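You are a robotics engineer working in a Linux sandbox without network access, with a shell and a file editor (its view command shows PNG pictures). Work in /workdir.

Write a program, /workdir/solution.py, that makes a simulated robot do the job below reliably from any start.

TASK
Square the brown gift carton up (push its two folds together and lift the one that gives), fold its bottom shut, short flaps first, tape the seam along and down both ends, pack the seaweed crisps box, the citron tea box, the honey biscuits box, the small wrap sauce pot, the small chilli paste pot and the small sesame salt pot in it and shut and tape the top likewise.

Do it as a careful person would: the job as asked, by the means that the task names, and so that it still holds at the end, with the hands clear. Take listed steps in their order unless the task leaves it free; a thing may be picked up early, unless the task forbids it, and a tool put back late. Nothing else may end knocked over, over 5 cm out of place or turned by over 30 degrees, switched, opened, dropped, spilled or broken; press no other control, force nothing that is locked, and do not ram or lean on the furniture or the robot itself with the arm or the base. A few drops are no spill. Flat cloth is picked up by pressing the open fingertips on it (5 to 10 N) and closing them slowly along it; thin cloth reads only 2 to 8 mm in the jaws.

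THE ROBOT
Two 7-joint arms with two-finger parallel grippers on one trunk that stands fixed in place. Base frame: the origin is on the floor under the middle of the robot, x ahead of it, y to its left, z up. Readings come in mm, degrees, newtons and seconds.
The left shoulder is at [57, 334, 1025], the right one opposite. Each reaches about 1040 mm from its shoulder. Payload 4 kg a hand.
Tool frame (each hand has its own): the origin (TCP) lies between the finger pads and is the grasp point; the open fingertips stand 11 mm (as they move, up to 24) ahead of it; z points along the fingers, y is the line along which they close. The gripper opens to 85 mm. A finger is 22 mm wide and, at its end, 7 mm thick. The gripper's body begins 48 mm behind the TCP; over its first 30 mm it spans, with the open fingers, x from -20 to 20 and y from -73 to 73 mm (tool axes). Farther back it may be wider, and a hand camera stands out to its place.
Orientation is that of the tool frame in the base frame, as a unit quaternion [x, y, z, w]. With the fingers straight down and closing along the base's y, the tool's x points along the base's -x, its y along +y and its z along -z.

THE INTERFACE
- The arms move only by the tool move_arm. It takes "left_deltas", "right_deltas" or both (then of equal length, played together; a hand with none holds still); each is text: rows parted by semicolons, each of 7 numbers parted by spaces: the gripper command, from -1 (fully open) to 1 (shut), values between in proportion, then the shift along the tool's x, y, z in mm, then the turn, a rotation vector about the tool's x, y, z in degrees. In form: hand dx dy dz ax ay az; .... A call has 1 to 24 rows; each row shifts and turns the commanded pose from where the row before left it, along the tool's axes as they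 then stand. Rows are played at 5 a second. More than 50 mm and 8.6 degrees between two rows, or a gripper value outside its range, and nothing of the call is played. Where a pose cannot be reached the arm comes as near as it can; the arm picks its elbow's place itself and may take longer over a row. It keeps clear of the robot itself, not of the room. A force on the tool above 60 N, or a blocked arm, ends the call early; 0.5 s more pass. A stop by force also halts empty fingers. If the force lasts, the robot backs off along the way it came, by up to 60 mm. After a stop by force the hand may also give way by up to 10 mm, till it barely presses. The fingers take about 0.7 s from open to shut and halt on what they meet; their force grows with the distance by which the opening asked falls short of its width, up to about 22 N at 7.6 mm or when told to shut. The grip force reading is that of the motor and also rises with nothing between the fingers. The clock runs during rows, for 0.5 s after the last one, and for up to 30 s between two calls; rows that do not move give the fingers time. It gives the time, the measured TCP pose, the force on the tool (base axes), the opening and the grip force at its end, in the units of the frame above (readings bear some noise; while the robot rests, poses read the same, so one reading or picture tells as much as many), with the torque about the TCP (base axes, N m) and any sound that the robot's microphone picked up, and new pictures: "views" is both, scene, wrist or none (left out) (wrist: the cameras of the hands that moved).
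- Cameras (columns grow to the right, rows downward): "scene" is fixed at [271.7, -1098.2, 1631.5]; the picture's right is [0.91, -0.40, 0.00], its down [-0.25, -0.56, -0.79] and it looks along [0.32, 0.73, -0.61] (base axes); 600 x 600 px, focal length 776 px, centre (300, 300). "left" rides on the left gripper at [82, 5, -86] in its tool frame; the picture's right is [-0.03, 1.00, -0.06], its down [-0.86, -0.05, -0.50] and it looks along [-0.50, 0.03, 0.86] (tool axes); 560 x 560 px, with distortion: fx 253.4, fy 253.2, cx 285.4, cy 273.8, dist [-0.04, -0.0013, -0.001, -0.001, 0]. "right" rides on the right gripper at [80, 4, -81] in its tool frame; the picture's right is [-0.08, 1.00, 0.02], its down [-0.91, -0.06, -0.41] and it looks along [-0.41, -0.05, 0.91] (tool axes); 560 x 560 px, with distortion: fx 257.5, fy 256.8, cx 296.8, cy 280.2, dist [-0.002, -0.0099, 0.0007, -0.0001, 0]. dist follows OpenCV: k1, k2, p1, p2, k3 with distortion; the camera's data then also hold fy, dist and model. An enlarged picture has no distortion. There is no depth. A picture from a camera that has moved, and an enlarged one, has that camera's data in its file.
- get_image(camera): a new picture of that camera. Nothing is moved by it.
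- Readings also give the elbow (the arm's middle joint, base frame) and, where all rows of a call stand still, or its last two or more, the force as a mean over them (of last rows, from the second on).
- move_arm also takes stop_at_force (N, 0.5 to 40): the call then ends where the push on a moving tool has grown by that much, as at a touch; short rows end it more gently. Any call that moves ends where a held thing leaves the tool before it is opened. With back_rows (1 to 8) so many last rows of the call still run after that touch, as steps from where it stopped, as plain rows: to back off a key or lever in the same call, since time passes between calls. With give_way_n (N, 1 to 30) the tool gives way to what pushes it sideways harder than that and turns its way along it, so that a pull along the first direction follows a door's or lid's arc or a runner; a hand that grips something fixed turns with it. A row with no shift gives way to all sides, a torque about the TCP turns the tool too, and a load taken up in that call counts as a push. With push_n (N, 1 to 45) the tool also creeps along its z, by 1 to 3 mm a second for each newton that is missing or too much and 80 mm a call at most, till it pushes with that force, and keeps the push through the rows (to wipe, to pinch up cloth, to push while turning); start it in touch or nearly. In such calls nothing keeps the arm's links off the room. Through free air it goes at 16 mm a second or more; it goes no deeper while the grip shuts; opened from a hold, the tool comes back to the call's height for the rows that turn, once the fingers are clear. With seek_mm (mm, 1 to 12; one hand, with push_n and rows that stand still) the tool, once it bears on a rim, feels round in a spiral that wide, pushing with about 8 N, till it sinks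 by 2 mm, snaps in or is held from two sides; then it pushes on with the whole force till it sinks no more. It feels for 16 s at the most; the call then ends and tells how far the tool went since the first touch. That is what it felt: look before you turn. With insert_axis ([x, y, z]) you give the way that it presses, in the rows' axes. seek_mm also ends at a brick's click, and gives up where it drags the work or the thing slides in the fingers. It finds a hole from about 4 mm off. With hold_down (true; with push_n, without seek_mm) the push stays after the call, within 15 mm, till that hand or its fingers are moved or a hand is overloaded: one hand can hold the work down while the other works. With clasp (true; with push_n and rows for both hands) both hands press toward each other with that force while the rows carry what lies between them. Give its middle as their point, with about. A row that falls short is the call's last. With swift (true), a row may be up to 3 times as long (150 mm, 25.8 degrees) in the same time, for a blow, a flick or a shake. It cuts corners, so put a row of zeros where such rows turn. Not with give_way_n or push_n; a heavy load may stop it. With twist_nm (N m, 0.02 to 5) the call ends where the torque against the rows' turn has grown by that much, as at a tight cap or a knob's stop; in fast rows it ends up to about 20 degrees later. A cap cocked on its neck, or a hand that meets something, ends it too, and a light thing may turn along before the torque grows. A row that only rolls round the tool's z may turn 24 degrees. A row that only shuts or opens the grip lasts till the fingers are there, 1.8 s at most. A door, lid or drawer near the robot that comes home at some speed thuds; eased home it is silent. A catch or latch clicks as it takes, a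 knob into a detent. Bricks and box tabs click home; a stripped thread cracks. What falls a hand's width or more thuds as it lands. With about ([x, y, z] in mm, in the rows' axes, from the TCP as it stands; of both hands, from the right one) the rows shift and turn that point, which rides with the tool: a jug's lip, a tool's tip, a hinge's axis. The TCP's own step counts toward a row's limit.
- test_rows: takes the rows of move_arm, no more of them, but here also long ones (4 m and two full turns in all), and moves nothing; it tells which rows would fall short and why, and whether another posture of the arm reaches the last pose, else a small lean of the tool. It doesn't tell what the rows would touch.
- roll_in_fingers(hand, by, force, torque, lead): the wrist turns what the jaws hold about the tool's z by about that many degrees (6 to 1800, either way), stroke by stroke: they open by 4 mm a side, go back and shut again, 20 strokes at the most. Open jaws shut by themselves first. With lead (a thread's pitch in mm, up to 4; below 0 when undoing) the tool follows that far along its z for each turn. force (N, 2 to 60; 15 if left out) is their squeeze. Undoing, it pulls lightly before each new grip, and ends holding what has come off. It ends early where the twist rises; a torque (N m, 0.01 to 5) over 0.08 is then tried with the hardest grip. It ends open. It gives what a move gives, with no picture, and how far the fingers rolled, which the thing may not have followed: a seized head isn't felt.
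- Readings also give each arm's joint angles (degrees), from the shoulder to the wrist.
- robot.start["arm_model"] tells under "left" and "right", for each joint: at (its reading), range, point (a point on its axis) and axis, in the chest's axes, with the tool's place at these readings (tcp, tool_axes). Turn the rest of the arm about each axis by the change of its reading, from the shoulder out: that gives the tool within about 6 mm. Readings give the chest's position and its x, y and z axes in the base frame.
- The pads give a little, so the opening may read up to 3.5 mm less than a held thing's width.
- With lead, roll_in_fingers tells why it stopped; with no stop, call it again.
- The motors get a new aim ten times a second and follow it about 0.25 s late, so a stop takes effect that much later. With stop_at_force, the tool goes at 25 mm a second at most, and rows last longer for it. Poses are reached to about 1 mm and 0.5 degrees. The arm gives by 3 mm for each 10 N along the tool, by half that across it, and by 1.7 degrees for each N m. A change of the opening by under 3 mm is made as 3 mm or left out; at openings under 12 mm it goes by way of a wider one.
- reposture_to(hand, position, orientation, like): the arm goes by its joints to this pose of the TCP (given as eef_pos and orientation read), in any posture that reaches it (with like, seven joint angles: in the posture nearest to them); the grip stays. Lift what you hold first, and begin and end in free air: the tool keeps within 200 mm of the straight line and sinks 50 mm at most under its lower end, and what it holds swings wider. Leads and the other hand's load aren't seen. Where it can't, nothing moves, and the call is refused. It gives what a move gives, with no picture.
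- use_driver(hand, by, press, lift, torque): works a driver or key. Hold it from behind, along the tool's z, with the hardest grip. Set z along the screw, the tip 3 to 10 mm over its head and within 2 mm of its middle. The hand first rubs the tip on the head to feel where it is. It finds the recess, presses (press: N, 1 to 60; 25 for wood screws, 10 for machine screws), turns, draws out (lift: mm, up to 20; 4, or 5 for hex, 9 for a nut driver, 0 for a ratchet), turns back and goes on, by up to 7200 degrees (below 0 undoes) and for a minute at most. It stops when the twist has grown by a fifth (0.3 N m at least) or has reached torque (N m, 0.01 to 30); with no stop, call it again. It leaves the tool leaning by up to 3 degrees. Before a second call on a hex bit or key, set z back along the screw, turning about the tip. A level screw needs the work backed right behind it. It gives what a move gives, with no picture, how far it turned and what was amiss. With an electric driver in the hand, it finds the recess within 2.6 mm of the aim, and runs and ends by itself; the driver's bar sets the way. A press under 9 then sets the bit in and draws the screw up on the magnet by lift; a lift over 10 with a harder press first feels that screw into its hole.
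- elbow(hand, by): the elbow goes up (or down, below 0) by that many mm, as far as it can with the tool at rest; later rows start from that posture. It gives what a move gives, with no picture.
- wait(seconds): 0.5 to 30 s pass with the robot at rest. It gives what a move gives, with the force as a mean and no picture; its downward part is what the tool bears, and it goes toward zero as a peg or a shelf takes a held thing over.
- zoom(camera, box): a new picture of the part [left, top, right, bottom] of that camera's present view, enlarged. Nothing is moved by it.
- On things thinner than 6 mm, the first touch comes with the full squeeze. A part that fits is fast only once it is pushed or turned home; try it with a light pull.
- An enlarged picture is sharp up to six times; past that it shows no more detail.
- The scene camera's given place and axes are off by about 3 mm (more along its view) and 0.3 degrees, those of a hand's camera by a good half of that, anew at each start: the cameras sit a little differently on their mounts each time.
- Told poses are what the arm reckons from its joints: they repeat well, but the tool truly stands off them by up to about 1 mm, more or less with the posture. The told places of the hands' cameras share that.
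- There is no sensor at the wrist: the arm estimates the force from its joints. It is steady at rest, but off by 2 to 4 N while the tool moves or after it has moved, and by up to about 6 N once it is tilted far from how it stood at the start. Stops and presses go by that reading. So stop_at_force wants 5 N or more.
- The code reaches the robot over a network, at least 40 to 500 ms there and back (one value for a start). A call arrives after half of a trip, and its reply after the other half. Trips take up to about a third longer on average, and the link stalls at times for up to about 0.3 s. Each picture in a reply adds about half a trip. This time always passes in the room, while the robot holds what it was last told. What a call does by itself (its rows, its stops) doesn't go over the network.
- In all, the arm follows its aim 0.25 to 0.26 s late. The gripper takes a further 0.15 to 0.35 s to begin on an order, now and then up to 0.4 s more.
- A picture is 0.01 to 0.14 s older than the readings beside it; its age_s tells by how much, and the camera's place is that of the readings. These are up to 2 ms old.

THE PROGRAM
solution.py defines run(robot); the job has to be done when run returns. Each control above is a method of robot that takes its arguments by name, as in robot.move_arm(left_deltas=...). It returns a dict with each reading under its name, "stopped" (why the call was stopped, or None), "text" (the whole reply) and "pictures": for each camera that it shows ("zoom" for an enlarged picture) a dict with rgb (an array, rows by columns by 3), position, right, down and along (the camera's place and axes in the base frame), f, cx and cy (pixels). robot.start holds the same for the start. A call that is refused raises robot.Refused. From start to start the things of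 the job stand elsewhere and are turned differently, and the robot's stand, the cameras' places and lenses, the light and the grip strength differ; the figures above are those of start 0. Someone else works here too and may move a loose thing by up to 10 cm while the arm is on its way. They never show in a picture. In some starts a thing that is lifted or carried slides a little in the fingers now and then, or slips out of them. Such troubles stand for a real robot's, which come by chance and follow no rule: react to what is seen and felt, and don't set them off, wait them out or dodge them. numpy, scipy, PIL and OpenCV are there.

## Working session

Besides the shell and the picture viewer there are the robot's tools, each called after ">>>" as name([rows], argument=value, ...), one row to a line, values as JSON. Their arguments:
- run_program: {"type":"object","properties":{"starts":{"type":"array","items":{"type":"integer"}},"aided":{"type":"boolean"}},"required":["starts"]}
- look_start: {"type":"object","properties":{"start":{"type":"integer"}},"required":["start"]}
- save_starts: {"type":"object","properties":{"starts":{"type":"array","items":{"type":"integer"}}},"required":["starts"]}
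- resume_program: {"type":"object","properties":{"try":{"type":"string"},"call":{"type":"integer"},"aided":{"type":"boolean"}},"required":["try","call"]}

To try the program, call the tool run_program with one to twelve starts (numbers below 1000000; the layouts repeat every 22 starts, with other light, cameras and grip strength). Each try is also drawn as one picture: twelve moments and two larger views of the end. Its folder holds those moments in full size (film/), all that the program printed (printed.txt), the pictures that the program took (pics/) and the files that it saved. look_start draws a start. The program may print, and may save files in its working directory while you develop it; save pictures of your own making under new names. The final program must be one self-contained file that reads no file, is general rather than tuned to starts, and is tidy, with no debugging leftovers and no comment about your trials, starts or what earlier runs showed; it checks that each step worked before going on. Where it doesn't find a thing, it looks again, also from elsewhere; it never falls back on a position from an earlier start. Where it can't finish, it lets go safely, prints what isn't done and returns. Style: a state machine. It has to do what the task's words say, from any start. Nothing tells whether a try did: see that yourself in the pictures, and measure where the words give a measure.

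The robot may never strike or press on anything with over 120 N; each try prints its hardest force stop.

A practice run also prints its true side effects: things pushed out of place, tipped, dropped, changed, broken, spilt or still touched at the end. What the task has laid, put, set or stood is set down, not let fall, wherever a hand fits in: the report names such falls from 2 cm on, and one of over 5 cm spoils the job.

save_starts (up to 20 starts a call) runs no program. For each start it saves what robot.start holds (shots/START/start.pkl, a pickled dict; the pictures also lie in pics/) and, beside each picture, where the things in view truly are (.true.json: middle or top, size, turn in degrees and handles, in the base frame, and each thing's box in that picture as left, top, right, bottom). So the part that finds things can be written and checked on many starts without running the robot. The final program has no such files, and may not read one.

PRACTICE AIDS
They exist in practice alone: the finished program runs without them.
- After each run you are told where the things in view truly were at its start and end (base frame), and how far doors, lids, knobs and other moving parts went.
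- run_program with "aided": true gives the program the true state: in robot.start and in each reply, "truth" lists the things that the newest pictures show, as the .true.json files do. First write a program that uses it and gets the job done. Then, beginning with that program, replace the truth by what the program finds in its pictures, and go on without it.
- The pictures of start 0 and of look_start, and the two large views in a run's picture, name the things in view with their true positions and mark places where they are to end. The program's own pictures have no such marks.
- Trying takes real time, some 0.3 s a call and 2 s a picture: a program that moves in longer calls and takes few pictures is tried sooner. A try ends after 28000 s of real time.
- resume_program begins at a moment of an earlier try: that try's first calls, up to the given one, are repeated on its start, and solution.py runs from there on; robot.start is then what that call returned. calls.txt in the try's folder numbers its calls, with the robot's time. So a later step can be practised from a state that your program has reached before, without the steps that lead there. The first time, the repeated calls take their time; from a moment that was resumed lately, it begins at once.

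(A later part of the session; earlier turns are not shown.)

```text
The carton is packed, shut and taped.

start 138: the program ran to its end; ended at 1131 s after 505 calls; force stops 0; side effects: none; picture: runs/085_start138/film.png
truly, at the start (base frame, mm): brown gift carton middle [652.0, -208.0, 746.0], turned -114.0 degrees; seaweed crisps box middle [686.0, 15.0, 767.0], turned 169.0 degrees; brown gift carton inside top [616.0, -192.0, 828.0], turned -114.0 degrees; citron tea box middle [705.0, 95.0, 767.0], turned 72.0 degrees; honey biscuits box middle [715.0, 174.0, 767.0], turned 158.0 degrees; small wrap sauce pot middle [633.0, 105.0, 767.0], turned -6.0 degrees; small chilli paste pot middle [620.0, 214.0, 767.0], turned -63.0 degrees; small sesame salt pot middle [609.0, 29.0, 767.0], turned 37.0 degrees; brown gift carton left bottom flap middle [587.0, -152.0, 753.0], turned to 0.0 degrees (shut 90.0, open 0.0); brown gift carton front bottom flap middle [573.0, -173.0, 746.0], turned to 0.0 degrees (shut 90.0, open 0.0); brown gift carton back bottom flap middle [509.0, -319.0, 756.0], turned to 0.0 degrees (shut 90.0, open 0.0); brown gift carton right bottom flap middle [502.0, -344.0, 749.0], turned to -0.0 degrees (shut 90.0, open 0.0); brown gift carton left wall middle [662.0, -185.0, 753.0], turned to 2.0 degrees (shut 90.0, open 0.0); brown gift carton back wall middle [587.0, -354.0, 756.0], turned to 178.0 degrees (shut 90.0, open 0.0); brown gift carton right wall middle [577.0, -377.0, 749.0], turned to 2.0 degrees (shut 90.0, open 0.0); goods tray middle [665.0, 112.0, 751.0], turned 171.0 degrees
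truly, at the end (base frame, mm): brown gift carton middle [731.0, -241.0, 792.0], turned -92.0 degrees; seaweed crisps box middle [649.0, -240.0, 802.0], turned 178.0 degrees; brown gift carton inside top [649.0, -238.0, 752.0], turned -92.0 degrees; citron tea box middle [651.0, -185.0, 806.0], turned 0.0 degrees; honey biscuits box middle [647.0, -301.0, 806.0], turned -2.0 degrees; small wrap sauce pot middle [651.0, -180.0, 770.0], turned 69.0 degrees; small chilli paste pot middle [648.0, -299.0, 770.0], turned 136.0 degrees; small sesame salt pot middle [650.0, -240.0, 766.0], turned -50.0 degrees; red tape gun middle [594.0, -568.0, 774.0], turned 8.0 degrees; brown gift carton right top flap middle [645.0, -306.0, 834.0], turned to 90.0 degrees (shut 90.0, open 0.0); brown gift carton right wall middle [645.0, -347.0, 792.0], turned to 88.0 degrees (shut 90.0, open 0.0); brown gift carton back top flap middle [608.0, -241.0, 838.0], turned to 90.3 degrees (shut 90.0, open 0.0); brown gift carton back wall middle [567.0, -240.0, 792.0], turned to 92.0 degrees (shut 90.0, open 0.0)
truly, parts that move: brown gift carton left bottom flap turns from 90 (shut) to 0 (open) degrees: 0 at the start, 0 to 92.3 on the way, 89.7 at the end; brown gift carton front bottom flap turns from 90 (shut) to 0 (open) degrees: 0 at the start, -0.3 to 90.3 on the way, 90 at the end; brown gift carton back bottom flap turns from 90 (shut) to 0 (open) degrees: 0 at the start, 0 to 90.3 on the way, 90 at the end; brown gift carton right bottom flap turns from 90 (shut) to 0 (open) degrees: -0 at the start, -0 to 92.4 on the way, 89.7 at the end; brown gift carton left wall turns from 90 (shut) to 0 (open) degrees: 2 at the start, 2 to 91.3 on the way, 88 at the end; brown gift carton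 back wall turns from 90 (shut) to 0 (open) degrees: 178 at the start, 45 to 178 on the way, 92 at the end; brown gift carton right wall turns from 90 (shut) to 0 (open) degrees: 2 at the start, 2 to 135 on the way, 88 at the end; brown gift carton right top flap turns from 90 (shut) to 0 (open) degrees: -0 at the start, -0 to 93 on the way, 90 at the end
The carton is packed, shut and taped.

start 139: the program ran to its end; ended at 1206 s after 521 calls; force stops 0; side effects: none; picture: runs/085_start139/film.png
truly, at the start (base frame, mm): brown gift carton middle [610.0, -385.0, 743.0], turned -76.0 degrees; seaweed crisps box middle [621.0, 26.0, 763.0], turned -165.0 degrees; brown gift carton inside top [571.0, -394.0, 824.0], turned -76.0 degrees; citron tea box middle [737.0, -97.0, 763.0], turned -163.0 degrees; honey biscuits box middle [678.0, -36.0, 763.0], turned 167.0 degrees; small wrap sauce pot middle [800.0, -20.0, 763.0], turned 4.0 degrees; small chilli paste pot middle [694.0, 86.0, 763.0], turned 31.0 degrees; small sesame salt pot middle [732.0, 24.0, 763.0], turned -8.0 degrees; brown gift carton left bottom flap middle [524.0, -380.0, 749.0], turned to 0.0 degrees (shut 90.0, open 0.0); brown gift carton front bottom flap middle [526.0, -405.0, 743.0], turned to 0.0 degrees (shut 90.0, open 0.0); brown gift carton left wall middle [604.0, -360.0, 749.0], turned to 2.0 degrees (shut 90.0, open 0.0); brown gift carton back bottom flap middle [563.0, -560.0, 752.0], turned to 0.0 degrees (shut 90.0, open 0.0); goods tray middle [710.0, -5.0, 747.0], turned 43.0 degrees; brown gift carton left top flap middle [684.0, -341.0, 749.0], turned to 0.0 degrees (shut 90.0, open 0.0); brown gift carton right bottom flap middle [573.0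, -584.0, 746.0], turned to -0.0 degrees (shut 90.0, open 0.0); brown gift carton back wall middle [647.0, -540.0, 752.0], turned to 178.0 degrees (shut 90.0, open 0.0)
truly, at the end (base frame, mm): brown gift carton middle [737.0, -349.0, 788.0], turned -92.0 degrees; seaweed crisps box middle [650.0, -408.0, 802.0], turned -3.0 degrees; brown gift carton inside top [655.0, -346.0, 749.0], turned -92.0 degrees; citron tea box middle [653.0, -349.0, 798.0], turned 178.0 degrees; honey biscuits box middle [655.0, -288.0, 802.0], turned 177.0 degrees; small wrap sauce pot middle [655.0, -349.0, 762.0], turned -101.0 degrees; small chilli paste pot middle [652.0, -409.0, 766.0], turned -103.0 degrees; small sesame salt pot middle [657.0, -289.0, 766.0], turned 69.0 degrees; brown gift carton right top flap middle [651.0, -415.0, 830.0], turned to 90.0 degrees (shut 90.0, open 0.0); brown gift carton back top flap middle [614.0, -350.0, 834.0], turned to 90.3 degrees (shut 90.0, open 0.0); brown gift carton right wall middle [651.0, -455.0, 788.0], turned to 88.0 degrees (shut 90.0, open 0.0); brown gift carton back wall middle [573.0, -348.0, 788.0], turned to 92.0 degrees (shut 90.0, open 0.0); brown gift carton front top flap middle [696.0, -347.0, 834.0], turned to 90.3 degrees (shut 90.0, open 0.0); brown gift carton left top flap middle [659.0, -282.0, 830.0], turned to 90.0 degrees (shut 90.0, open 0.0)
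truly, parts that move: brown gift carton left bottom flap turns from 90 (shut) to 0 (open) degrees: 0 at the start, 0 to 91.9 on the way, 89.7 at the end; brown gift carton front bottom flap turns from 90 (shut) to 0 (open) degrees: 0 at the start, -0.3 to 90.3 on the way, 90 at the end; brown gift carton left wall turns from 90 (shut) to 0 (open) degrees: 2 at the start, 2 to 91.2 on the way, 88 at the end; brown gift carton back bottom flap turns from 90 (shut) to 0 (open) degrees: 0 at the start, 0 to 90.3 on the way, 90 at the end; brown gift carton left top flap turns from 90 (shut) to 0 (open) degrees: 0 at the start, 0 to 92.5 on the way, 90 at the end; brown gift carton right bottom flap turns from 90 (shut) to 0 (open) degrees: -0 at the start, -0 to 91.7 on the way, 89.7 at the end; brown gift carton back wall turns from 90 (shut) to 0 (open) degrees: 178 at the start, 45 to 178 on the way, 92 at the end; brown gift carton right wall turns from 90 (shut) to 0 (open) degrees: 2 at the start, 2 to 135 on the way, 88 at the end
The carton is packed, shut and taped.

start 140: the program ran to its end; ended at 1401 s after 590 calls; force stops 0; side effects: none; picture: runs/085_start140/film.png
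truly, at the start (base frame, mm): brown gift carton middle [687.0, -163.0, 737.0], turned -72.0 degrees; seaweed crisps box middle [600.0, 79.0, 757.0], turned -58.0 degrees; brown gift carton inside top [649.0, -175.0, 819.0], turned -72.0 degrees; citron tea box middle [760.0, 137.0, 757.0], turned 104.0 degrees; honey biscuits box middle [676.0, 100.0, 757.0], turned -23.0 degrees; small wrap sauce pot middle [716.0, 214.0, 757.0], turned -25.0 degrees; small chilli paste pot middle [566.0, 147.0, 757.0], turned 158.0 degrees; small sesame salt pot middle [649.0, 175.0, 757.0], turned 66.0 degrees; goods tray middle [672.0, 141.0, 741.0], turned 113.0 degrees; brown gift carton left bottom flap middle [601.0, -164.0, 744.0], turned to 0.0 degrees (shut 90.0, open 0.0); brown gift carton front bottom flap middle [605.0, -189.0, 737.0], turned to 0.0 degrees (shut 90.0, open 0.0); brown gift carton left wall middle [679.0, -139.0, 744.0], turned to 2.0 degrees (shut 90.0, open 0.0); brown gift carton back bottom flap middle [654.0, -341.0, 747.0], turned to 0.0 degrees (shut 90.0, open 0.0)
truly, at the end (base frame, mm): brown gift carton middle [752.0, -207.0, 783.0], turned -92.0 degrees; seaweed crisps box middle [673.0, -204.0, 795.0], turned -3.0 degrees; brown gift carton inside top [671.0, -204.0, 743.0], turned -92.0 degrees; citron tea box middle [669.0, -268.0, 797.0], turned -4.0 degrees; honey biscuits box middle [675.0, -146.0, 797.0], turned -4.0 degrees; small wrap sauce pot middle [669.0, -267.0, 761.0], turned 8.0 degrees; small chilli paste pot middle [670.0, -207.0, 759.0], turned -67.0 degrees; small sesame salt pot middle [675.0, -148.0, 761.0], turned 93.0 degrees; brown gift carton right top flap middle [667.0, -273.0, 825.0], turned to 90.0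 degrees (shut 90.0, open 0.0); brown gift carton right wall middle [666.0, -314.0, 783.0], turned to 88.0 degrees (shut 90.0, open 0.0)
truly, parts that move: brown gift carton left bottom flap turns from 90 (shut) to 0 (open) degrees: 0 at the start, 0 to 91.7 on the way, 89.7 at the end; brown gift carton front bottom flap turns from 90 (shut) to 0 (open) degrees: 0 at the start, -0.4 to 90.3 on the way, 90 at the end; brown gift carton left wall turns from 90 (shut) to 0 (open) degrees: 2 at the start, 2 to 91 on the way, 88 at the end; brown gift carton back bottom flap turns from 90 (shut) to 0 (open) degrees: 0 at the start, 0 to 90.3 on the way, 90 at the end; brown gift carton back wall turns from 90 (shut) to 0 (open) degrees: 178 at the start, 45 to 178 on the way, 92 at the end; brown gift carton right bottom flap turns from 90 (shut) to 0 (open) degrees: -0 at the start, -0 to 91.5 on the way, 89.7 at the end; brown gift carton right wall turns from 90 (shut) to 0 (open) degrees: 2 at the start, 2 to 135 on the way, 88 at the end; brown gift carton back top flap turns from 90 (shut) to 0 (open) degrees: 0 at the start, 0 to 90.3 on the way, 90.3 at the end
Trouble in stow_gun: the right hand has lost what it held
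The carton is packed, shut and taped.

start 141: the program ran to its end; ended at 1965 s after 677 calls; force stops 0; side effects: none; picture: runs/085_start141/film.png
truly, at the start (base frame, mm): brown gift carton middle [675.0, -173.0, 741.0], turned -97.0 degrees; seaweed crisps box middle [777.0, 211.0, 761.0], turned -18.0 degrees; brown gift carton inside top [636.0, -169.0, 822.0], turned -97.0 degrees; citron tea box middle [727.0, 53.0, 761.0], turned -28.0 degrees; honey biscuits box middle [749.0, 130.0, 761.0], turned -37.0 degrees; small wrap sauce pot middle [668.0, 153.0, 761.0], turned -44.0 degrees; small chilli paste pot middle [619.0, 62.0, 761.0], turned 106.0 degrees; small sesame salt pot middle [692.0, 221.0, 761.0], turned 54.0 degrees; brown gift carton left bottom flap middle [596.0, -139.0, 747.0], turned to 0.0 degrees (shut 90.0, open 0.0); brown gift carton front bottom flap middle [590.0, -163.0, 741.0], turned to 0.0 degrees (shut 90.0, open 0.0); goods tray middle [705.0, 133.0, 745.0], turned 162.0 degrees; brown gift carton back bottom flap middle [570.0, -322.0, 750.0], turned to 0.0 degrees (shut 90.0, open 0.0); brown gift carton left wall middle [678.0, -148.0, 747.0], turned to 2.0 degrees (shut 90.0, open 0.0); brown gift carton right bottom flap middle [571.0, -347.0, 744.0], turned to -0.0 degrees (shut 90.0, open 0.0); brown gift carton back wall middle [656.0, -332.0, 750.0], turned to 178.0 degrees (shut 90.0, open 0.0)
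truly, at the end (base frame, mm): brown gift carton middle [742.0, -232.0, 786.0], turned -91.0 degrees; seaweed crisps box middle [661.0, -293.0, 800.0], turned 0.0 degrees; brown gift carton inside top [660.0, -231.0, 747.0], turned -91.0 degrees; citron tea box middle [662.0, -235.0, 796.0], turned 179.0 degrees; honey biscuits box middle [662.0, -175.0, 800.0], turned -1.0 degrees; small wrap sauce pot middle [663.0, -173.0, 764.0], turned 27.0 degrees; small chilli paste pot middle [662.0, -234.0, 760.0], turned -86.0 degrees; small sesame salt pot middle [662.0, -295.0, 764.0], turned 24.0 degrees; brown gift carton right top flap middle [658.0, -300.0, 828.0], turned to 90.0 degrees (shut 90.0, open 0.0); brown gift carton right wall middle [659.0, -341.0, 786.0], turned to 88.1 degrees (shut 90.0, open 0.0); brown gift carton back top flap middle [619.0, -236.0, 832.0], turned to 90.3 degrees (shut 90.0, open 0.0); red tape gun middle [702.0, -535.0, 768.0], turned -9.0 degrees; brown gift carton back wall middle [579.0, -235.0, 786.0], turned to 91.9 degrees (shut 90.0, open 0.0)
truly, parts that move: brown gift carton left bottom flap turns from 90 (shut) to 0 (open) degrees: 0 at the start, 0 to 92.6 on the way, 89.7 at the end; brown gift carton front bottom flap turns from 90 (shut) to 0 (open) degrees: 0 at the start, -0.4 to 90.3 on the way, 90 at the end; brown gift carton back bottom flap turns from 90 (shut) to 0 (open) degrees: 0 at the start, 0 to 90.3 on the way, 90 at the end; brown gift carton left wall turns from 90 (shut) to 0 (open) degrees: 2 at the start, 2 to 90.7 on the way, 88.1 at the end; brown gift carton right bottom flap turns from 90 (shut) to 0 (open) degrees: -0 at the start, -0 to 91.6 on the way, 89.7 at the end; brown gift carton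 back wall turns from 90 (shut) to 0 (open) degrees: 178 at the start, 45 to 178 on the way, 91.9 at the end; brown gift carton back top flap turns from 90 (shut) to 0 (open) degrees: 0 at the start, 0 to 90.3 on the way, 90.3 at the end; brown gift carton right wall turns from 90 (shut) to 0 (open) degrees: 2 at the start, 2 to 135 on the way, 88.1 at the end
Trouble in tape: the right hand has lost what it held
Trouble in tape: the tape gun has turned too far in the fingers
The carton is packed, shut and taped.

start 142: the program ran to its end; ended at 1348 s after 557 calls; force stops 0; side effects: none; picture: runs/085_start142/film.png
truly, at the start (base frame, mm): brown gift carton middle [675.0, -108.0, 734.0], turned -112.0 degrees; seaweed crisps box middle [807.0, 122.0, 754.0], turned 82.0 degrees; brown gift carton inside top [639.0, -94.0, 815.0], turned -112.0 degrees; citron tea box middle [652.0, 158.0, 754.0], turned 76.0 degrees; honey biscuits box middle [730.0, 124.0, 754.0], turned 165.0 degrees; small wrap sauce pot middle [632.0, 75.0, 754.0], turned -100.0 degrees; small chilli paste pot middle [791.0, 31.0, 754.0], turned 107.0 degrees; small sesame salt pot middle [704.0, 48.0, 754.0], turned -167.0 degrees; brown gift carton back bottom flap middle [536.0, -225.0, 743.0], turned to 0.0 degrees (shut 90.0, open 0.0); brown gift carton right bottom flap middle [530.0, -249.0, 737.0], turned to -0.0 degrees (shut 90.0, open 0.0); brown gift carton back wall middle [616.0, -257.0, 743.0], turned to 178.0 degrees (shut 90.0, open 0.0); brown gift carton right wall middle [606.0, -280.0, 737.0], turned to 2.0 degrees (shut 90.0, open 0.0); brown gift carton front bottom flap middle [595.0, -76.0, 734.0], turned to 0.0 degrees (shut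 90.0, open 0.0); brown gift carton back top flap middle [696.0, -289.0, 743.0], turned to 0.0 degrees (shut 90.0, open 0.0); brown gift carton right top flap middle [683.0, -311.0, 737.0], turned to -0.0 degrees (shut 90.0, open 0.0); brown gift carton left bottom flap middle [608.0, -54.0, 740.0], turned to 0.0 degrees (shut 90.0, open 0.0)
truly, at the end (base frame, mm): brown gift carton middle [723.0, -199.0, 779.0], turned -91.0 degrees; seaweed crisps box middle [642.0, -200.0, 791.0], turned -1.0 degrees; brown gift carton inside top [641.0, -197.0, 740.0], turned -91.0 degrees; citron tea box middle [642.0, -259.0, 793.0], turned -1.0 degrees; honey biscuits box middle [643.0, -144.0, 793.0], turned 179.0 degrees; small wrap sauce pot middle [641.0, -262.0, 757.0], turned 107.0 degrees; small sesame salt pot middle [642.0, -138.0, 757.0], turned -129.0 degrees; red tape gun middle [656.0, -483.0, 761.0], turned 1.0 degrees; brown gift carton right top flap middle [639.0, -266.0, 821.0], turned to 90.0 degrees (shut 90.0, open 0.0); brown gift carton right wall middle [639.0, -307.0, 779.0], turned to 88.0 degrees (shut 90.0, open 0.0); brown gift carton back top flap middle [600.0, -202.0, 825.0], turned to 90.3 degrees (shut 90.0, open 0.0)
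truly, parts that move: brown gift carton back bottom flap turns from 90 (shut) to 0 (open) degrees: 0 at the start, 0 to 90.3 on the way, 90 at the end; brown gift carton right bottom flap turns from 90 (shut) to 0 (open) degrees: -0 at the start, -0 to 91.6 on the way, 89.7 at the end; brown gift carton back wall turns from 90 (shut) to 0 (open) degrees: 178 at the start, 45 to 178 on the way, 92 at the end; brown gift carton right wall turns from 90 (shut) to 0 (open) degrees: 2 at the start, 2 to 135 on the way, 88 at the end; brown gift carton front bottom flap turns from 90 (shut) to 0 (open) degrees: 0 at the start, -0.3 to 90.3 on the way, 90 at the end; brown gift carton back top flap turns from 90 (shut) to 0 (open) degrees: 0 at the start, 0 to 90.3 on the way, 90.3 at the end; brown gift carton right top flap turns from 90 (shut) to 0 (open) degrees: -0 at the start, -0 to 92.6 on the way, 90 at the end; brown gift carton left bottom flap turns from 90 (shut) to 0 (open) degrees: 0 at the start, 0 to 91.7 on the way, 89.7 at the end
The carton is packed, shut and taped.
```

```bash
cd /workdir && ls runs/085_start132 runs/085_start132/film && ls runs/085_start132/pics | tail -40 && tail -110 runs/085_start132/calls.txt | cut -c1-200
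```

```text
runs/085_start132:
calls.txt
film
film.png
pics
printed.txt
solution.py

runs/085_start132/film:
00_0s.png
01_45s.png
02_77s.png
03_127s.png
04_189s.png
05_240s.png
06_339s.png
07_431s.png
08_593s.png
09_816s.png
10_906s.png
11_1053s.png
408_zoom.json
408_zoom.png
410_zoom.json
410_zoom.png
413_zoom.json
413_zoom.png
416_zoom.json
416_zoom.png
418_zoom.json
418_zoom.png
422_zoom.json
422_zoom.png
460_zoom.json
460_zoom.png
462_zoom.json
462_zoom.png
464_zoom.json
464_zoom.png
466_zoom.json
466_zoom.png
468_zoom.json
468_zoom.png
506_zoom.json
506_zoom.png
508_zoom.json
508_zoom.png
510_zoom.json
510_zoom.png
512_zoom.json
512_zoom.png
514_zoom.json
514_zoom.png
552_zoom.json
552_zoom.png
554_zoom.json
554_zoom.png
556_zoom.json
556_zoom.png
558_zoom.json
558_zoom.png
393 890.1 s wait
394 891.2 s wait
395 892.3 s wait
396 893.5 s move_arm
397 894.6 s move_arm
398 895.7 s wait
399 896.8 s wait
400 897.8 s wait
401 899.0 s move_arm
402 901.8 s move_arm
403 902.6 s move_arm
404 905.9 s reposture_to
405 908.7 s reposture_to
406 908.8 s zoom
407 911.3 s reposture_to
408 911.4 s zoom
409 919.0 s reposture_to
410 919.1 s zoom
411 921.7 s reposture_to
412 921.8 s zoom
413 925.7 s reposture_to
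414 925.7 s zoom
415 929.8 s move_arm
416 931.0 s move_arm
417 932.2 s move_arm
418 933.2 s wait
419 934.6 s wait
420 935.6 s wait
421 936.6 s move_arm
422 937.8 s move_arm
423 938.8 s wait
424 939.9 s wait
425 941.0 s wait
426 942.1 s move_arm
427 943.3 s move_arm
428 944.4 s wait
429 945.5 s wait
430 946.5 s wait
431 947.5 s move_arm
432 948.7 s move_arm
433 949.7 s wait
434 950.8 s wait
435 951.9 s wait
436 953.0 s move_arm
437 954.2 s move_arm
438 955.3 s wait
439 956.5 s wait
440 957.5 s wait
441 958.7 s move_arm
442 959.9 s move_arm
443 960.9 s wait
444 962.0 s wait
445 963.1 s wait
446 964.4 s move_arm
447 967.2 s move_arm
448 968.0 s move_arm
449 971.7 s reposture_to
450 974.9 s reposture_to
451 974.9 s zoom
452 977.5 s reposture_to
453 977.5 s zoom
454 985.1 s reposture_to
455 985.2 s zoom
456 987.8 s reposture_to
457 987.9 s zoom
458 991.8 s reposture_to
459 991.9 s zoom
460 996.0 s move_arm
461 997.1 s move_arm
462 998.3 s move_arm
463 999.4 s wait
464 1000.5 s wait
465 1001.5 s wait
466 1002.7 s move_arm
467 1003.7 s move_arm
468 1004.7 s wait
469 1005.8 s wait
470 1006.9 s wait
471 1007.9 s move_arm
472 1008.8 s move_arm
473 1009.9 s wait
474 1011.0 s wait
475 1012.0 s wait
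476 1013.2 s move_arm
477 1014.4 s move_arm
478 1015.5 s wait
479 1016.5 s wait
480 1017.6 s wait
481 1018.8 s move_arm
482 1019.9 s move_arm
483 1021.0 s wait
484 1022.1 s wait
485 1023.2 s wait
486 1024.3 s move_arm
487 1025.3 s move_arm
488 1026.5 s wait
489 1027.6 s wait
490 1028.6 s wait
491 1029.8 s move_arm
492 1032.6 s move_arm
493 1033.4 s move_arm
494 1037.2 s reposture_to
495 1039.7 s reposture_to
496 1039.8 s zoom
497 1042.3 s reposture_to
498 1042.4 s zoom
499 1050.0 s reposture_to
500 1050.0 s zoom
501 1052.8 s reposture_to
502 1052.9 s zoom
```

View /workdir/runs/085_start132/film.png

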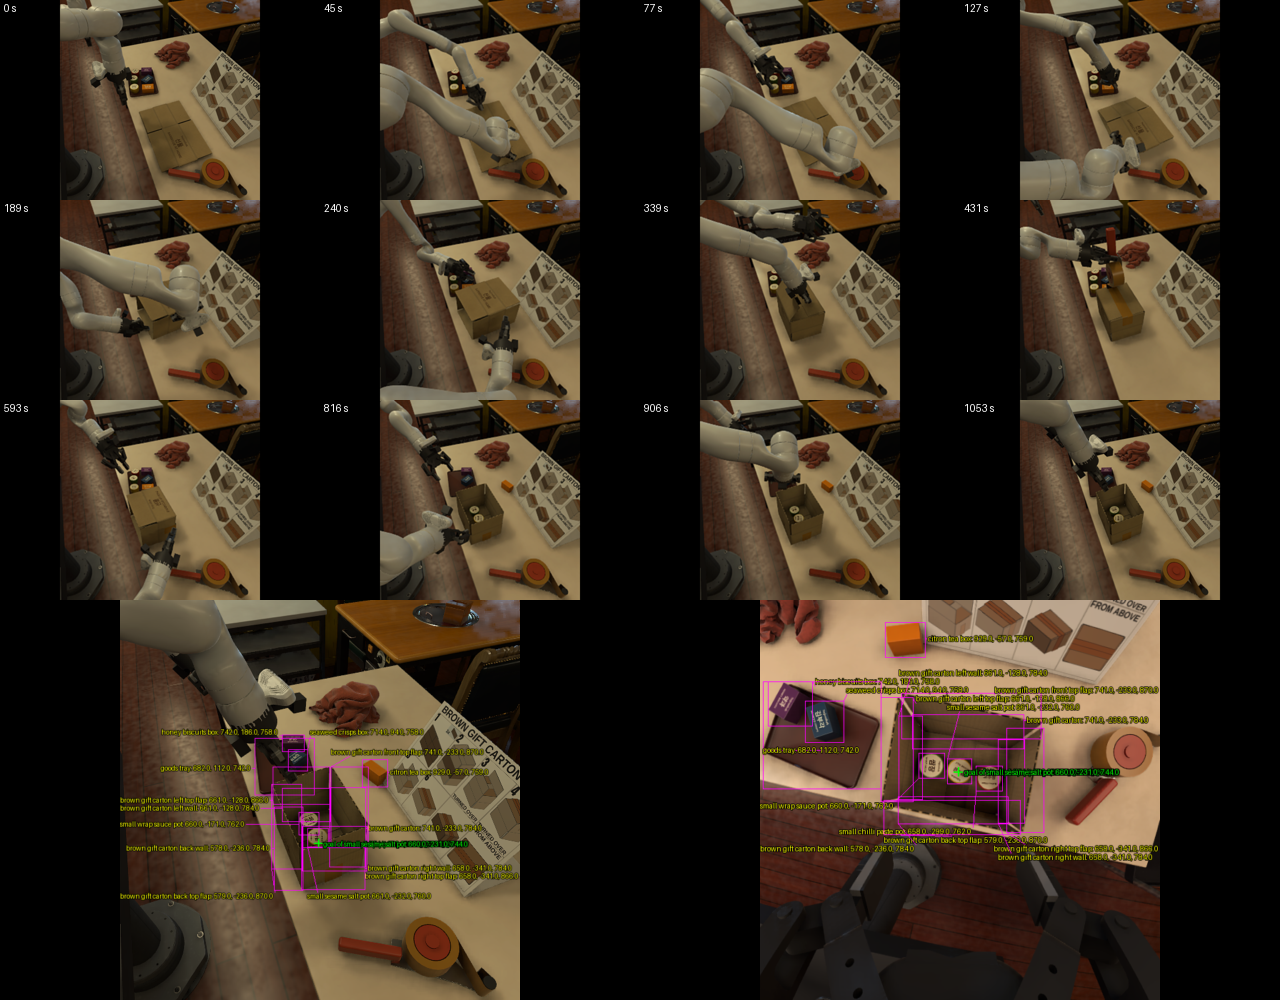

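```bash
cd /workdir && grep -n "def \|^class " src/f_job.py | sed -n 1,200p
```

```text
11:def fold_pose(flat, hand, lean, gap=0):
20:def swung(flat, corner):
26:class Job(Bench):
29:    def __init__(self, robot):
37:    def survey(self):
60:    def inspect(self):
79:    def make_room(self):
103:        def slid(share):
106:        def way(hand, tilt, swing):
128:    def draw_gun_aside(self):
139:    def drift(self):
150:    def open_up(self):
154:        def way(hand, lean):
189:    def square_up(self):
194:        def pin(tilt, swing, roll):
199:        def pushed(lean, corner):
204:        def push(lean):
238:    def work_site(self):
253:    def roll_over(self):
259:    def bring_back(self):
264:    def carry(self, after, roll, height):
268:        def clasp(hand, rise, stance, lean, share, lift, gap):
277:        def way(*choice):
304:    def combing(self, side, along, tilt, roll):
317:    def fold_short_flaps(self):
321:        def poking(tilt, swing, roll):
345:    def fold_long_flaps(self):
350:        def pinching(lean, roll):
358:        def hooking(along, tilt, swing, roll):
392:    def press_flaps(self):
396:        def way(tilt, roll):
411:    def gun_pose(self, along, height, lean, grip):
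417:    def grasp_gun(self, grip, then=None):
428:    def let_gun_go(self):
432:    def take_gun(self):
435:        def taping(tilt):
438:        def merit(tilt):
448:    def tape(self):
456:        def lead(*stages, **options):
460:        def press(push, free):
489:        def steady(along, across, tilt, swing, roll):
511:    def stow_gun(self):
521:    def fetch_gun(self):
529:        def way(side, skew, tilt, roll):
544:    def lay_gun_down(self):
548:        def way(spin, offset, cant, more):
566:    def check_tape(self):
580:    def handling(self, hand, good, width, azimuths, tilt, lift, but):
582:        def way(azimuth):
590:    def transfer_plan(self, hand, good, start, end, lift):
601:    def relay_spots(self, good):
614:    def is_packed(self, view):
620:    def count_goods(self):
627:    def pack(self):
633:        def plans():
666:    def pick_up(self, hand, good, width, fetch):
677:    def set_down(self, hand, way):
689:    def finish(self):
693:    def put_down(self):
715:    def recover(self, state):
734:    def give_up(self):
746:    def undone(self):
754:def run(robot):
```

```bash
cd /workdir && sed -n 318,392p runs/085_start132/calls.txt | tr '\n' ';'; ls runs/085_start132/pics | grep png | tr '\n' ' '
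```

```text
318 758.8 s zoom;319 760.2 s move_arm;320 762.0 s reposture_to;321 763.8 s reposture_to;322 763.9 s zoom;323 768.2 s move_arm;324 769.4 s move_arm;325 770.5 s move_arm;326 771.6 s wait;327 772.7 s wait;328 773.7 s wait;329 775.5 s move_arm;330 776.6 s wait;331 777.6 s wait;332 778.7 s wait;333 784.8 s reposture_to;334 787.6 s reposture_to;335 790.7 s reposture_to;336 790.8 s zoom;337 793.3 s move_arm;338 795.3 s move_arm;339 797.0 s move_arm;340 798.2 s move_arm;341 801.1 s move_arm;342 801.2 s zoom;343 802.3 s move_arm;344 806.3 s reposture_to;345 811.5 s reposture_to;346 811.6 s zoom;347 815.6 s reposture_to;348 815.7 s zoom;349 822.0 s reposture_to;350 824.0 s reposture_to;351 824.1 s zoom;352 826.7 s reposture_to;353 826.8 s zoom;354 829.0 s move_arm;355 834.4 s reposture_to;356 834.5 s zoom;357 839.7 s reposture_to;358 839.8 s zoom;359 841.0 s move_arm;360 845.9 s reposture_to;361 845.9 s zoom;362 850.2 s reposture_to;363 853.1 s reposture_to;364 853.2 s zoom;365 856.1 s reposture_to;366 856.2 s zoom;367 859.1 s reposture_to;368 861.6 s reposture_to;369 861.7 s zoom;370 865.8 s move_arm;371 866.9 s move_arm;372 868.1 s move_arm;373 869.2 s wait;374 870.2 s wait;375 871.3 s wait;376 872.3 s move_arm;377 873.2 s move_arm;378 874.3 s wait;379 875.4 s wait;380 876.5 s wait;381 877.6 s move_arm;382 878.6 s move_arm;383 879.7 s wait;384 880.7 s wait;385 881.8 s wait;386 882.8 s move_arm;387 883.7 s move_arm;388 884.8 s wait;389 885.9 s wait;390 886.9 s wait;391 887.9 s move_arm;392 889.1 s move_arm;000_left.png 000_right.png 000_scene.png 004_zoom.png 006_zoom.png 009_zoom.png 011_zoom.png 014_zoom.png 021_zoom.png 022_zoom.png 037_zoom.png 040_zoom.png 048_zoom.png 049_zoom.png 071_zoom.png 076_zoom.png 086_zoom.png 087_zoom.png 102_zoom.png 109_zoom.png 123_zoom.png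 124_zoom.png 135_zoom.png 140_zoom.png 146_zoom.png 147_zoom.png 156_zoom.png 157_zoom.png 185_zoom.png 195_zoom.png 248_zoom.png 251_zoom.png 253_zoom.png 255_zoom.png 266_zoom.png 267_zoom.png 277_zoom.png 280_zoom.png 288_zoom.png 289_zoom.png 298_zoom.png 303_zoom.png 305_zoom.png 311_zoom.png 321_zoom.png 327_zoom.png 332_zoom.png 342_zoom.png 348_zoom.png 352_zoom.png 362_zoom.png 368_zoom.png 372_zoom.png 387_zoom.png 393_zoom.png 397_zoom.png 400_zoom.png 403_zoom.png 405_zoom.png 408_zoom.png 410_zoom.png 413_zoom.png 416_zoom.png 418_zoom.png 422_zoom.png 460_zoom.png 462_zoom.png 464_zoom.png 466_zoom.png 468_zoom.png 506_zoom.png 508_zoom.png 510_zoom.png 512_zoom.png 514_zoom.png 552_zoom.png 554_zoom.png 556_zoom.png 558_zoom.png 
```

```bash
cd /workdir && sed -n 1,78p src/f_job.py; echo ...; sed -n 578,800p src/f_job.py
```

```text
# ---------------------------------------------------------------- the job

FOLD_CONTACT = {'left': (9, 3.7), 'right': (20, 9.3)}
FOLD_LEANS, FOLD_GAP = (20, 32, 44), 7
TAPE_WAY = ((175, -15, -52), (120, -46, -52), (120, 15, -30), (100, 12, 5), (-95, 12, 5), (-125, 15, 45),
            (-120, -48, 80), (-125, -52, 30), (-190, 40, 30))
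CANTS, FULL_DROOP = (0, -10, 10), 48
RIGHTING = {0: CANTS, 90: (50,), -90: (-50,), 180: (76, -76)}


def fold_pose(flat, hand, lean, gap=0):
    """Shut fingers with one corner at the crease of a fold; pushed flat, the fold would only jam."""
    out, away = SIDE[hand] * flat.axes[:, 0], flat.axes[:, 1]
    slope, height = FOLD_CONTACT[hand]
    axes = frame((-UP * cosd(slope) - out * sind(slope)) * cosd(lean) + away * sind(lean), out * cosd(slope) - UP * sind(slope))
    corner = axes @ (-11, -7 * np.sign(axes[2, 1]), fingertip(0))
    return flat.at(SIDE[hand] * (185 + gap), 0, height) - corner, axes


def swung(flat, corner):
    """How far the right fold has swung from where it lay when the carton is opened to this angle."""
    proud = CARD * min(1, corner / 60)
    return flat.axes @ (160 * cosd(corner) + proud * sind(corner) - 160, 0, 160 * sind(corner) - proud * cosd(corner) - 5.6)


class Job(Bench):
    """The states of the work. Each gives the name of the next one."""

    def __init__(self, robot):
        super().__init__(robot)
        self.grip = self.cant = self.gun_home = self.way_back = None
        self.surveys = self.slides = self.taped = 0
        self.gun_astray = False

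    # ---- looking

    def survey(self):
        rig, views, aside = self.rig, [], 50 * (0, 1, -1)[self.surveys % 3]
        self.surveys += 1
        unknown = [block((900, 0, 440), (1100, 3000, 880)), block((1100, 0, 900), (660, 3000, 300))]
        for hand, across in (('right', -560), ('right', -290), ('left', 200), ('left', -20)):
            axes = leaning(unit(self.homeward(hand, np.array([560, across, 0])) - X), 27)
            pose = np.array([570, across + aside, 1150]) - axes @ EYE, axes
            rig.approach(hand, [pose, pose], unknown)
            views.append(rig.view(hand))
        flat = FlatCarton((650, -280, 740), -95)
        flat.seek(views, (150, 320), 45, rise=True)
        _, y, z = flat.foot
        self.table, self.sign = Table((490, y, z), 0), Sign((880, y, z), -90)
        self.tray, self.gun, self.carton = Tray((680, y + 380, z), 0), Gun((700, y - 280, z), 0), flat
        for thing, reach, swing in ((self.table, (110, 0), 20), (self.sign, (130, 220), 45), (self.tray, 170, 90), (self.gun, 170, 70)):
            thing.seek(views, reach, swing)
        for thing in self.things():
            if thing.score < thing.SURE:
                raise Trouble('the %s is not to be found' % thing.NAME)
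        self.table.ends = [(thing.foot - self.table.foot) @ self.table.axes[:, 1] + more for thing, more in ((self.gun, -170), (self.tray, 400))]
        self.find_all_goods([])
        return 'make_room'

    def inspect(self):
        """See how the carton stands, and go on with what is due."""
        carton = self.find_carton()
        if isinstance(carton, FlatCarton):
            return 'make_room'
        if carton.lying:
            return 'square_up' if carton.angle['corner'] < 79 and not self.taped else 'roll_over'
        if carton.sealed:
            return 'check_tape' if self.taped == carton.floored else 'roll_over'
        if self.work_site()[1] > 25:
            return 'bring_back'
        if carton.floored and self.packed < 6:
            return 'count_goods'
        if carton.angle['near'] > 20:
            return 'press_flaps' if carton.angle['far'] > 25 else 'fold_long_flaps'
        return 'fold_short_flaps'

    # ---- squaring up

...
    # ---- packing

    def handling(self, hand, good, width, azimuths, tilt, lift, but):
        """The best way down to the good with this grip, as a function, and its merit."""
        def way(azimuth):
            pose = good.at(0, 0, 31), good.axes @ leaning(heading(azimuth), tilt)
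            return [shifted(pose, lift * UP), pose]

        solids = self.solids(but, self.table)
        choice, merit = self.rig.best(hand, way, (azimuths,), solids, width + 11, wanted=7, fussy=0)
        return lambda: way(*choice), merit

    def transfer_plan(self, hand, good, start, end, lift):
        """Merit, width, way to the start and way to the end of the best grip for moving the good."""
        plans = [(-np.inf,)]
        for (rank, tilt), (width, azimuths) in product(enumerate((10, -12, 18, 0, 30, -20, 40)), good.GRIPS):
            if max(plan[0] for plan in plans) < -5 - rank:
                put, merit = self.handling(hand, end, width, azimuths, tilt, lift, good)
                if merit > WORST_MERIT:
                    fetch, more = self.handling(hand, start, width, azimuths, tilt, 80, good)
                    plans.append((merit + more - rank, width, fetch, put))
        return max(plans, key=lambda plan: plan[0])

    def relay_spots(self, good):
        """Free places on the table between the two arms, the most promising first."""
        places = places_round(self.carton, 330, 15, (0,))
        gap = gap_to_solids(at_places([(0, 0, 20, 45), (0, 0, 125, 80)], places), self.solids(self.table, good))
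        merit = np.minimum(gap - 25, 0) + 2 * np.minimum(self.inward(places) - 60, 0)
        for hand, easy in (('left', 760), ('right', 660)):
            merit -= 0.3 * np.maximum(norm(places[:, :2] - self.rig.arm[hand].shoulder[:2]) - easy, 0)
        for _ in range(4):
            foot = places[merit.argmax(), :3]
            merit[norm(places[:, :3] - foot) < 40] = -np.inf
            for swing in (0, -35, 35, 90) if good.SWING else (0,):
                yield moved(good, foot, yaw_of(self.homeward('right', foot)) + 90 + swing)

    def is_packed(self, view):
        """Whether the view shows a good at the next free place in the carton."""
        slot = self.carton.slot(self.packed)
        foot = slot.foot
        return slot.seek([view], 12, min(slot.SWING, 10), screens=self.screens(slot)) > 0.28 and norm(slot.foot - foot) < 22

    def count_goods(self):
        """Find the goods that are still out; one that was on its way may have got into the carton after all."""
        if self.way_back and self.is_packed(self.gaze('right', self.carton.slot(self.packed).middle(), 90, slants=(5, 12, 20))):
            self.packed += 1
        self.find_all_goods([good.foot for good in self.goods if norm(good.foot - self.tray.foot) > 130])
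        return 'pack' if self.goods else 'inspect'

    def pack(self):
        """Put the next good in; what neither hand can bring alone is first passed on over the table."""
        slot = self.carton.slot(self.packed)
        kind, lift = type(slot), 197 + self.carton.foot[2] - slot.foot[2]
        goods = sorted((good for good in self.goods if isinstance(good, kind)), key=lambda good: good.foot[1])

        def plans():
            for good in goods:
                for hand in HANDS[::-1]:
                    yield *self.transfer_plan(hand, good, good, slot, lift), hand, good, slot
                for spot in self.relay_spots(good):
                    onward = self.transfer_plan('right', good, spot, slot, lift)[0]
                    if onward > WORST_MERIT:
                        merit, *rest = self.transfer_plan('left', good, good, spot, 80)
                        yield min(merit, onward - 3), *rest, 'left', good, spot

        best = (-np.inf,)
        for tried, plan in enumerate(plans()):
            best = max(best, plan, key=lambda plan: plan[0])
            if best[0] > -14 - 2 * tried:
                break
        if best[0] < WORST_MERIT:
            raise Trouble('the hands have no room or reach for the next %s' % kind.NAME)
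        _, width, fetch, put, hand, good, end = best
        self.pick_up(hand, good, width, fetch)
        self.reach(hand, put())
        if end is slot:
            self.confirm(self.carton, hand)
            slot.foot = self.carton.slot(self.packed).foot
        self.set_down(hand, put())
        if end is not slot:
            good.foot, good.yaw = end.foot, end.yaw
        elif self.is_packed(self.rig.view(hand, slot.middle(), 90)):
            self.goods.remove(good)
            self.packed += 1
        else:
            raise Trouble('the %s is not to be seen in the carton' % kind.NAME)
        return 'pack' if self.goods else 'inspect'

    def pick_up(self, hand, good, width, fetch):
        self.reach(hand, fetch(), min(85, width + 13))
        self.confirm(good, hand)
        self.rig.creep(hand, fetch()[1])
        self.take(hand, good, width)
        self.way_back = fetch()
        self.rig.go(hand, fetch()[0], step=15)
        if self.rig.grip_force(hand) < 0.2:
            self.rig.load[hand] = NO_BALLS
            raise Trouble('the %s has not come up with the hand' % good.NAME)

    def set_down(self, hand, way):
        """Lower the good till it stands; on the last stretch it may slide in the fingers."""
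        rig = self.rig
        rig.go(hand, shifted(way[1], 45 * UP), step=15)
        rig.creep(hand, shifted(way[1], 14 * UP))
        rig.load[hand] = NO_BALLS
        rig.go(hand, shifted(way[1], -2 * UP), step=3, stop_at_force=7)
        self.release(hand, rig.width(hand) + 8)
        rig.go(hand, way[0], step=15)

    # ---- ending and recovering

    def finish(self):
        for hand in HANDS:
            self.park(hand)

    def put_down(self):
        """Set down whatever is still held, and note where anything was lost."""
        rig = self.rig
        for hand, thing in list(self.held.items()):
            if thing is self.gun:
                self.gun_home, self.gun_astray = self.gun_home or deepcopy(thing), True
            if not len(rig.load[hand]):
                thing.foot = np.append(rig.pose(hand)[0][:2], thing.foot[2])
                self.release(hand, min(85, rig.opening[hand] + 10))
            elif thing is self.gun:
                self.park('left')
                self.withdraw(hand)
                if isinstance(thing, FallenGun):
                    self.lay_gun_down()
                else:
                    self.stow_gun()
                    self.gun_home = deepcopy(self.gun)
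            else:
                self.withdraw(hand)
                self.reach(hand, self.way_back)
                self.set_down(hand, self.way_back)

    def recover(self, state):
        """Get the hands free and clear after a Trouble; gives the state from which to try again."""
        rig = self.rig
        if state == 'survey':
            return state
        if state == 'fold_long_flaps' and rig.opening['left'] < 1:
            rig.jaws(left=14)
        if state != 'take_gun' or self.held:
            self.withdraw('left')
        self.put_down()
        self.withdraw('right')
        if self.gun_astray:
            with suppress(Trouble):
                self.find_carton()
            return 'fetch_gun'
        if state in ('draw_gun_aside', 'take_gun', 'stow_gun'):
            self.gun = self.locate([self.gun], ('right',))
        return state if state == 'take_gun' else 'inspect'

    def give_up(self):
        """Let go safely: what cannot be put back is lowered onto whatever is under it."""
        with suppress(Trouble, self.rig.robot.Refused):
            self.put_down()
        for hand in HANDS:
            with suppress(Trouble, self.rig.robot.Refused):
                if hand in self.held:
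                    self.rig.touch(hand, (self.table.foot[2] - self.rig.pose(hand)[0][2]) * UP)
                    self.release(hand, min(85, self.rig.width(hand) + 12))
                if self.table:
                    self.withdraw(hand)

    def undone(self):
        squared = isinstance(self.carton, Carton) and self.carton.angle['corner'] >= 79
        parts = {'squaring the carton up': squared, 'shutting and taping its bottom': self.taped > 0,
                 'packing %d of the six goods' % (6 - self.packed): self.packed == 6,
                 'shutting and taping its top': self.taped > 1, 'putting the tape gun back': not self.gun_home}
        return [part for part, done in parts.items() if not done]


def run(robot):
    job, state, failed, visits = Job(robot), 'survey', False, Counter()
    while state:
        stage = state, job.taped, job.packed
        visits[stage] += 1
        if visits[stage] > (20 if state == 'inspect' else 10):
            break
        try:
            state, failed = job.recover(state) if failed else getattr(job, state)(), False
        except (Trouble, robot.Refused) as trouble:
            print('Trouble in %s: %s' % (state, trouble))
            failed = True
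    if state:
        job.give_up()
    print('Not done: %s.' % '; '.join(job.undone()) if job.undone() else 'The carton is packed, shut and taped.')
```

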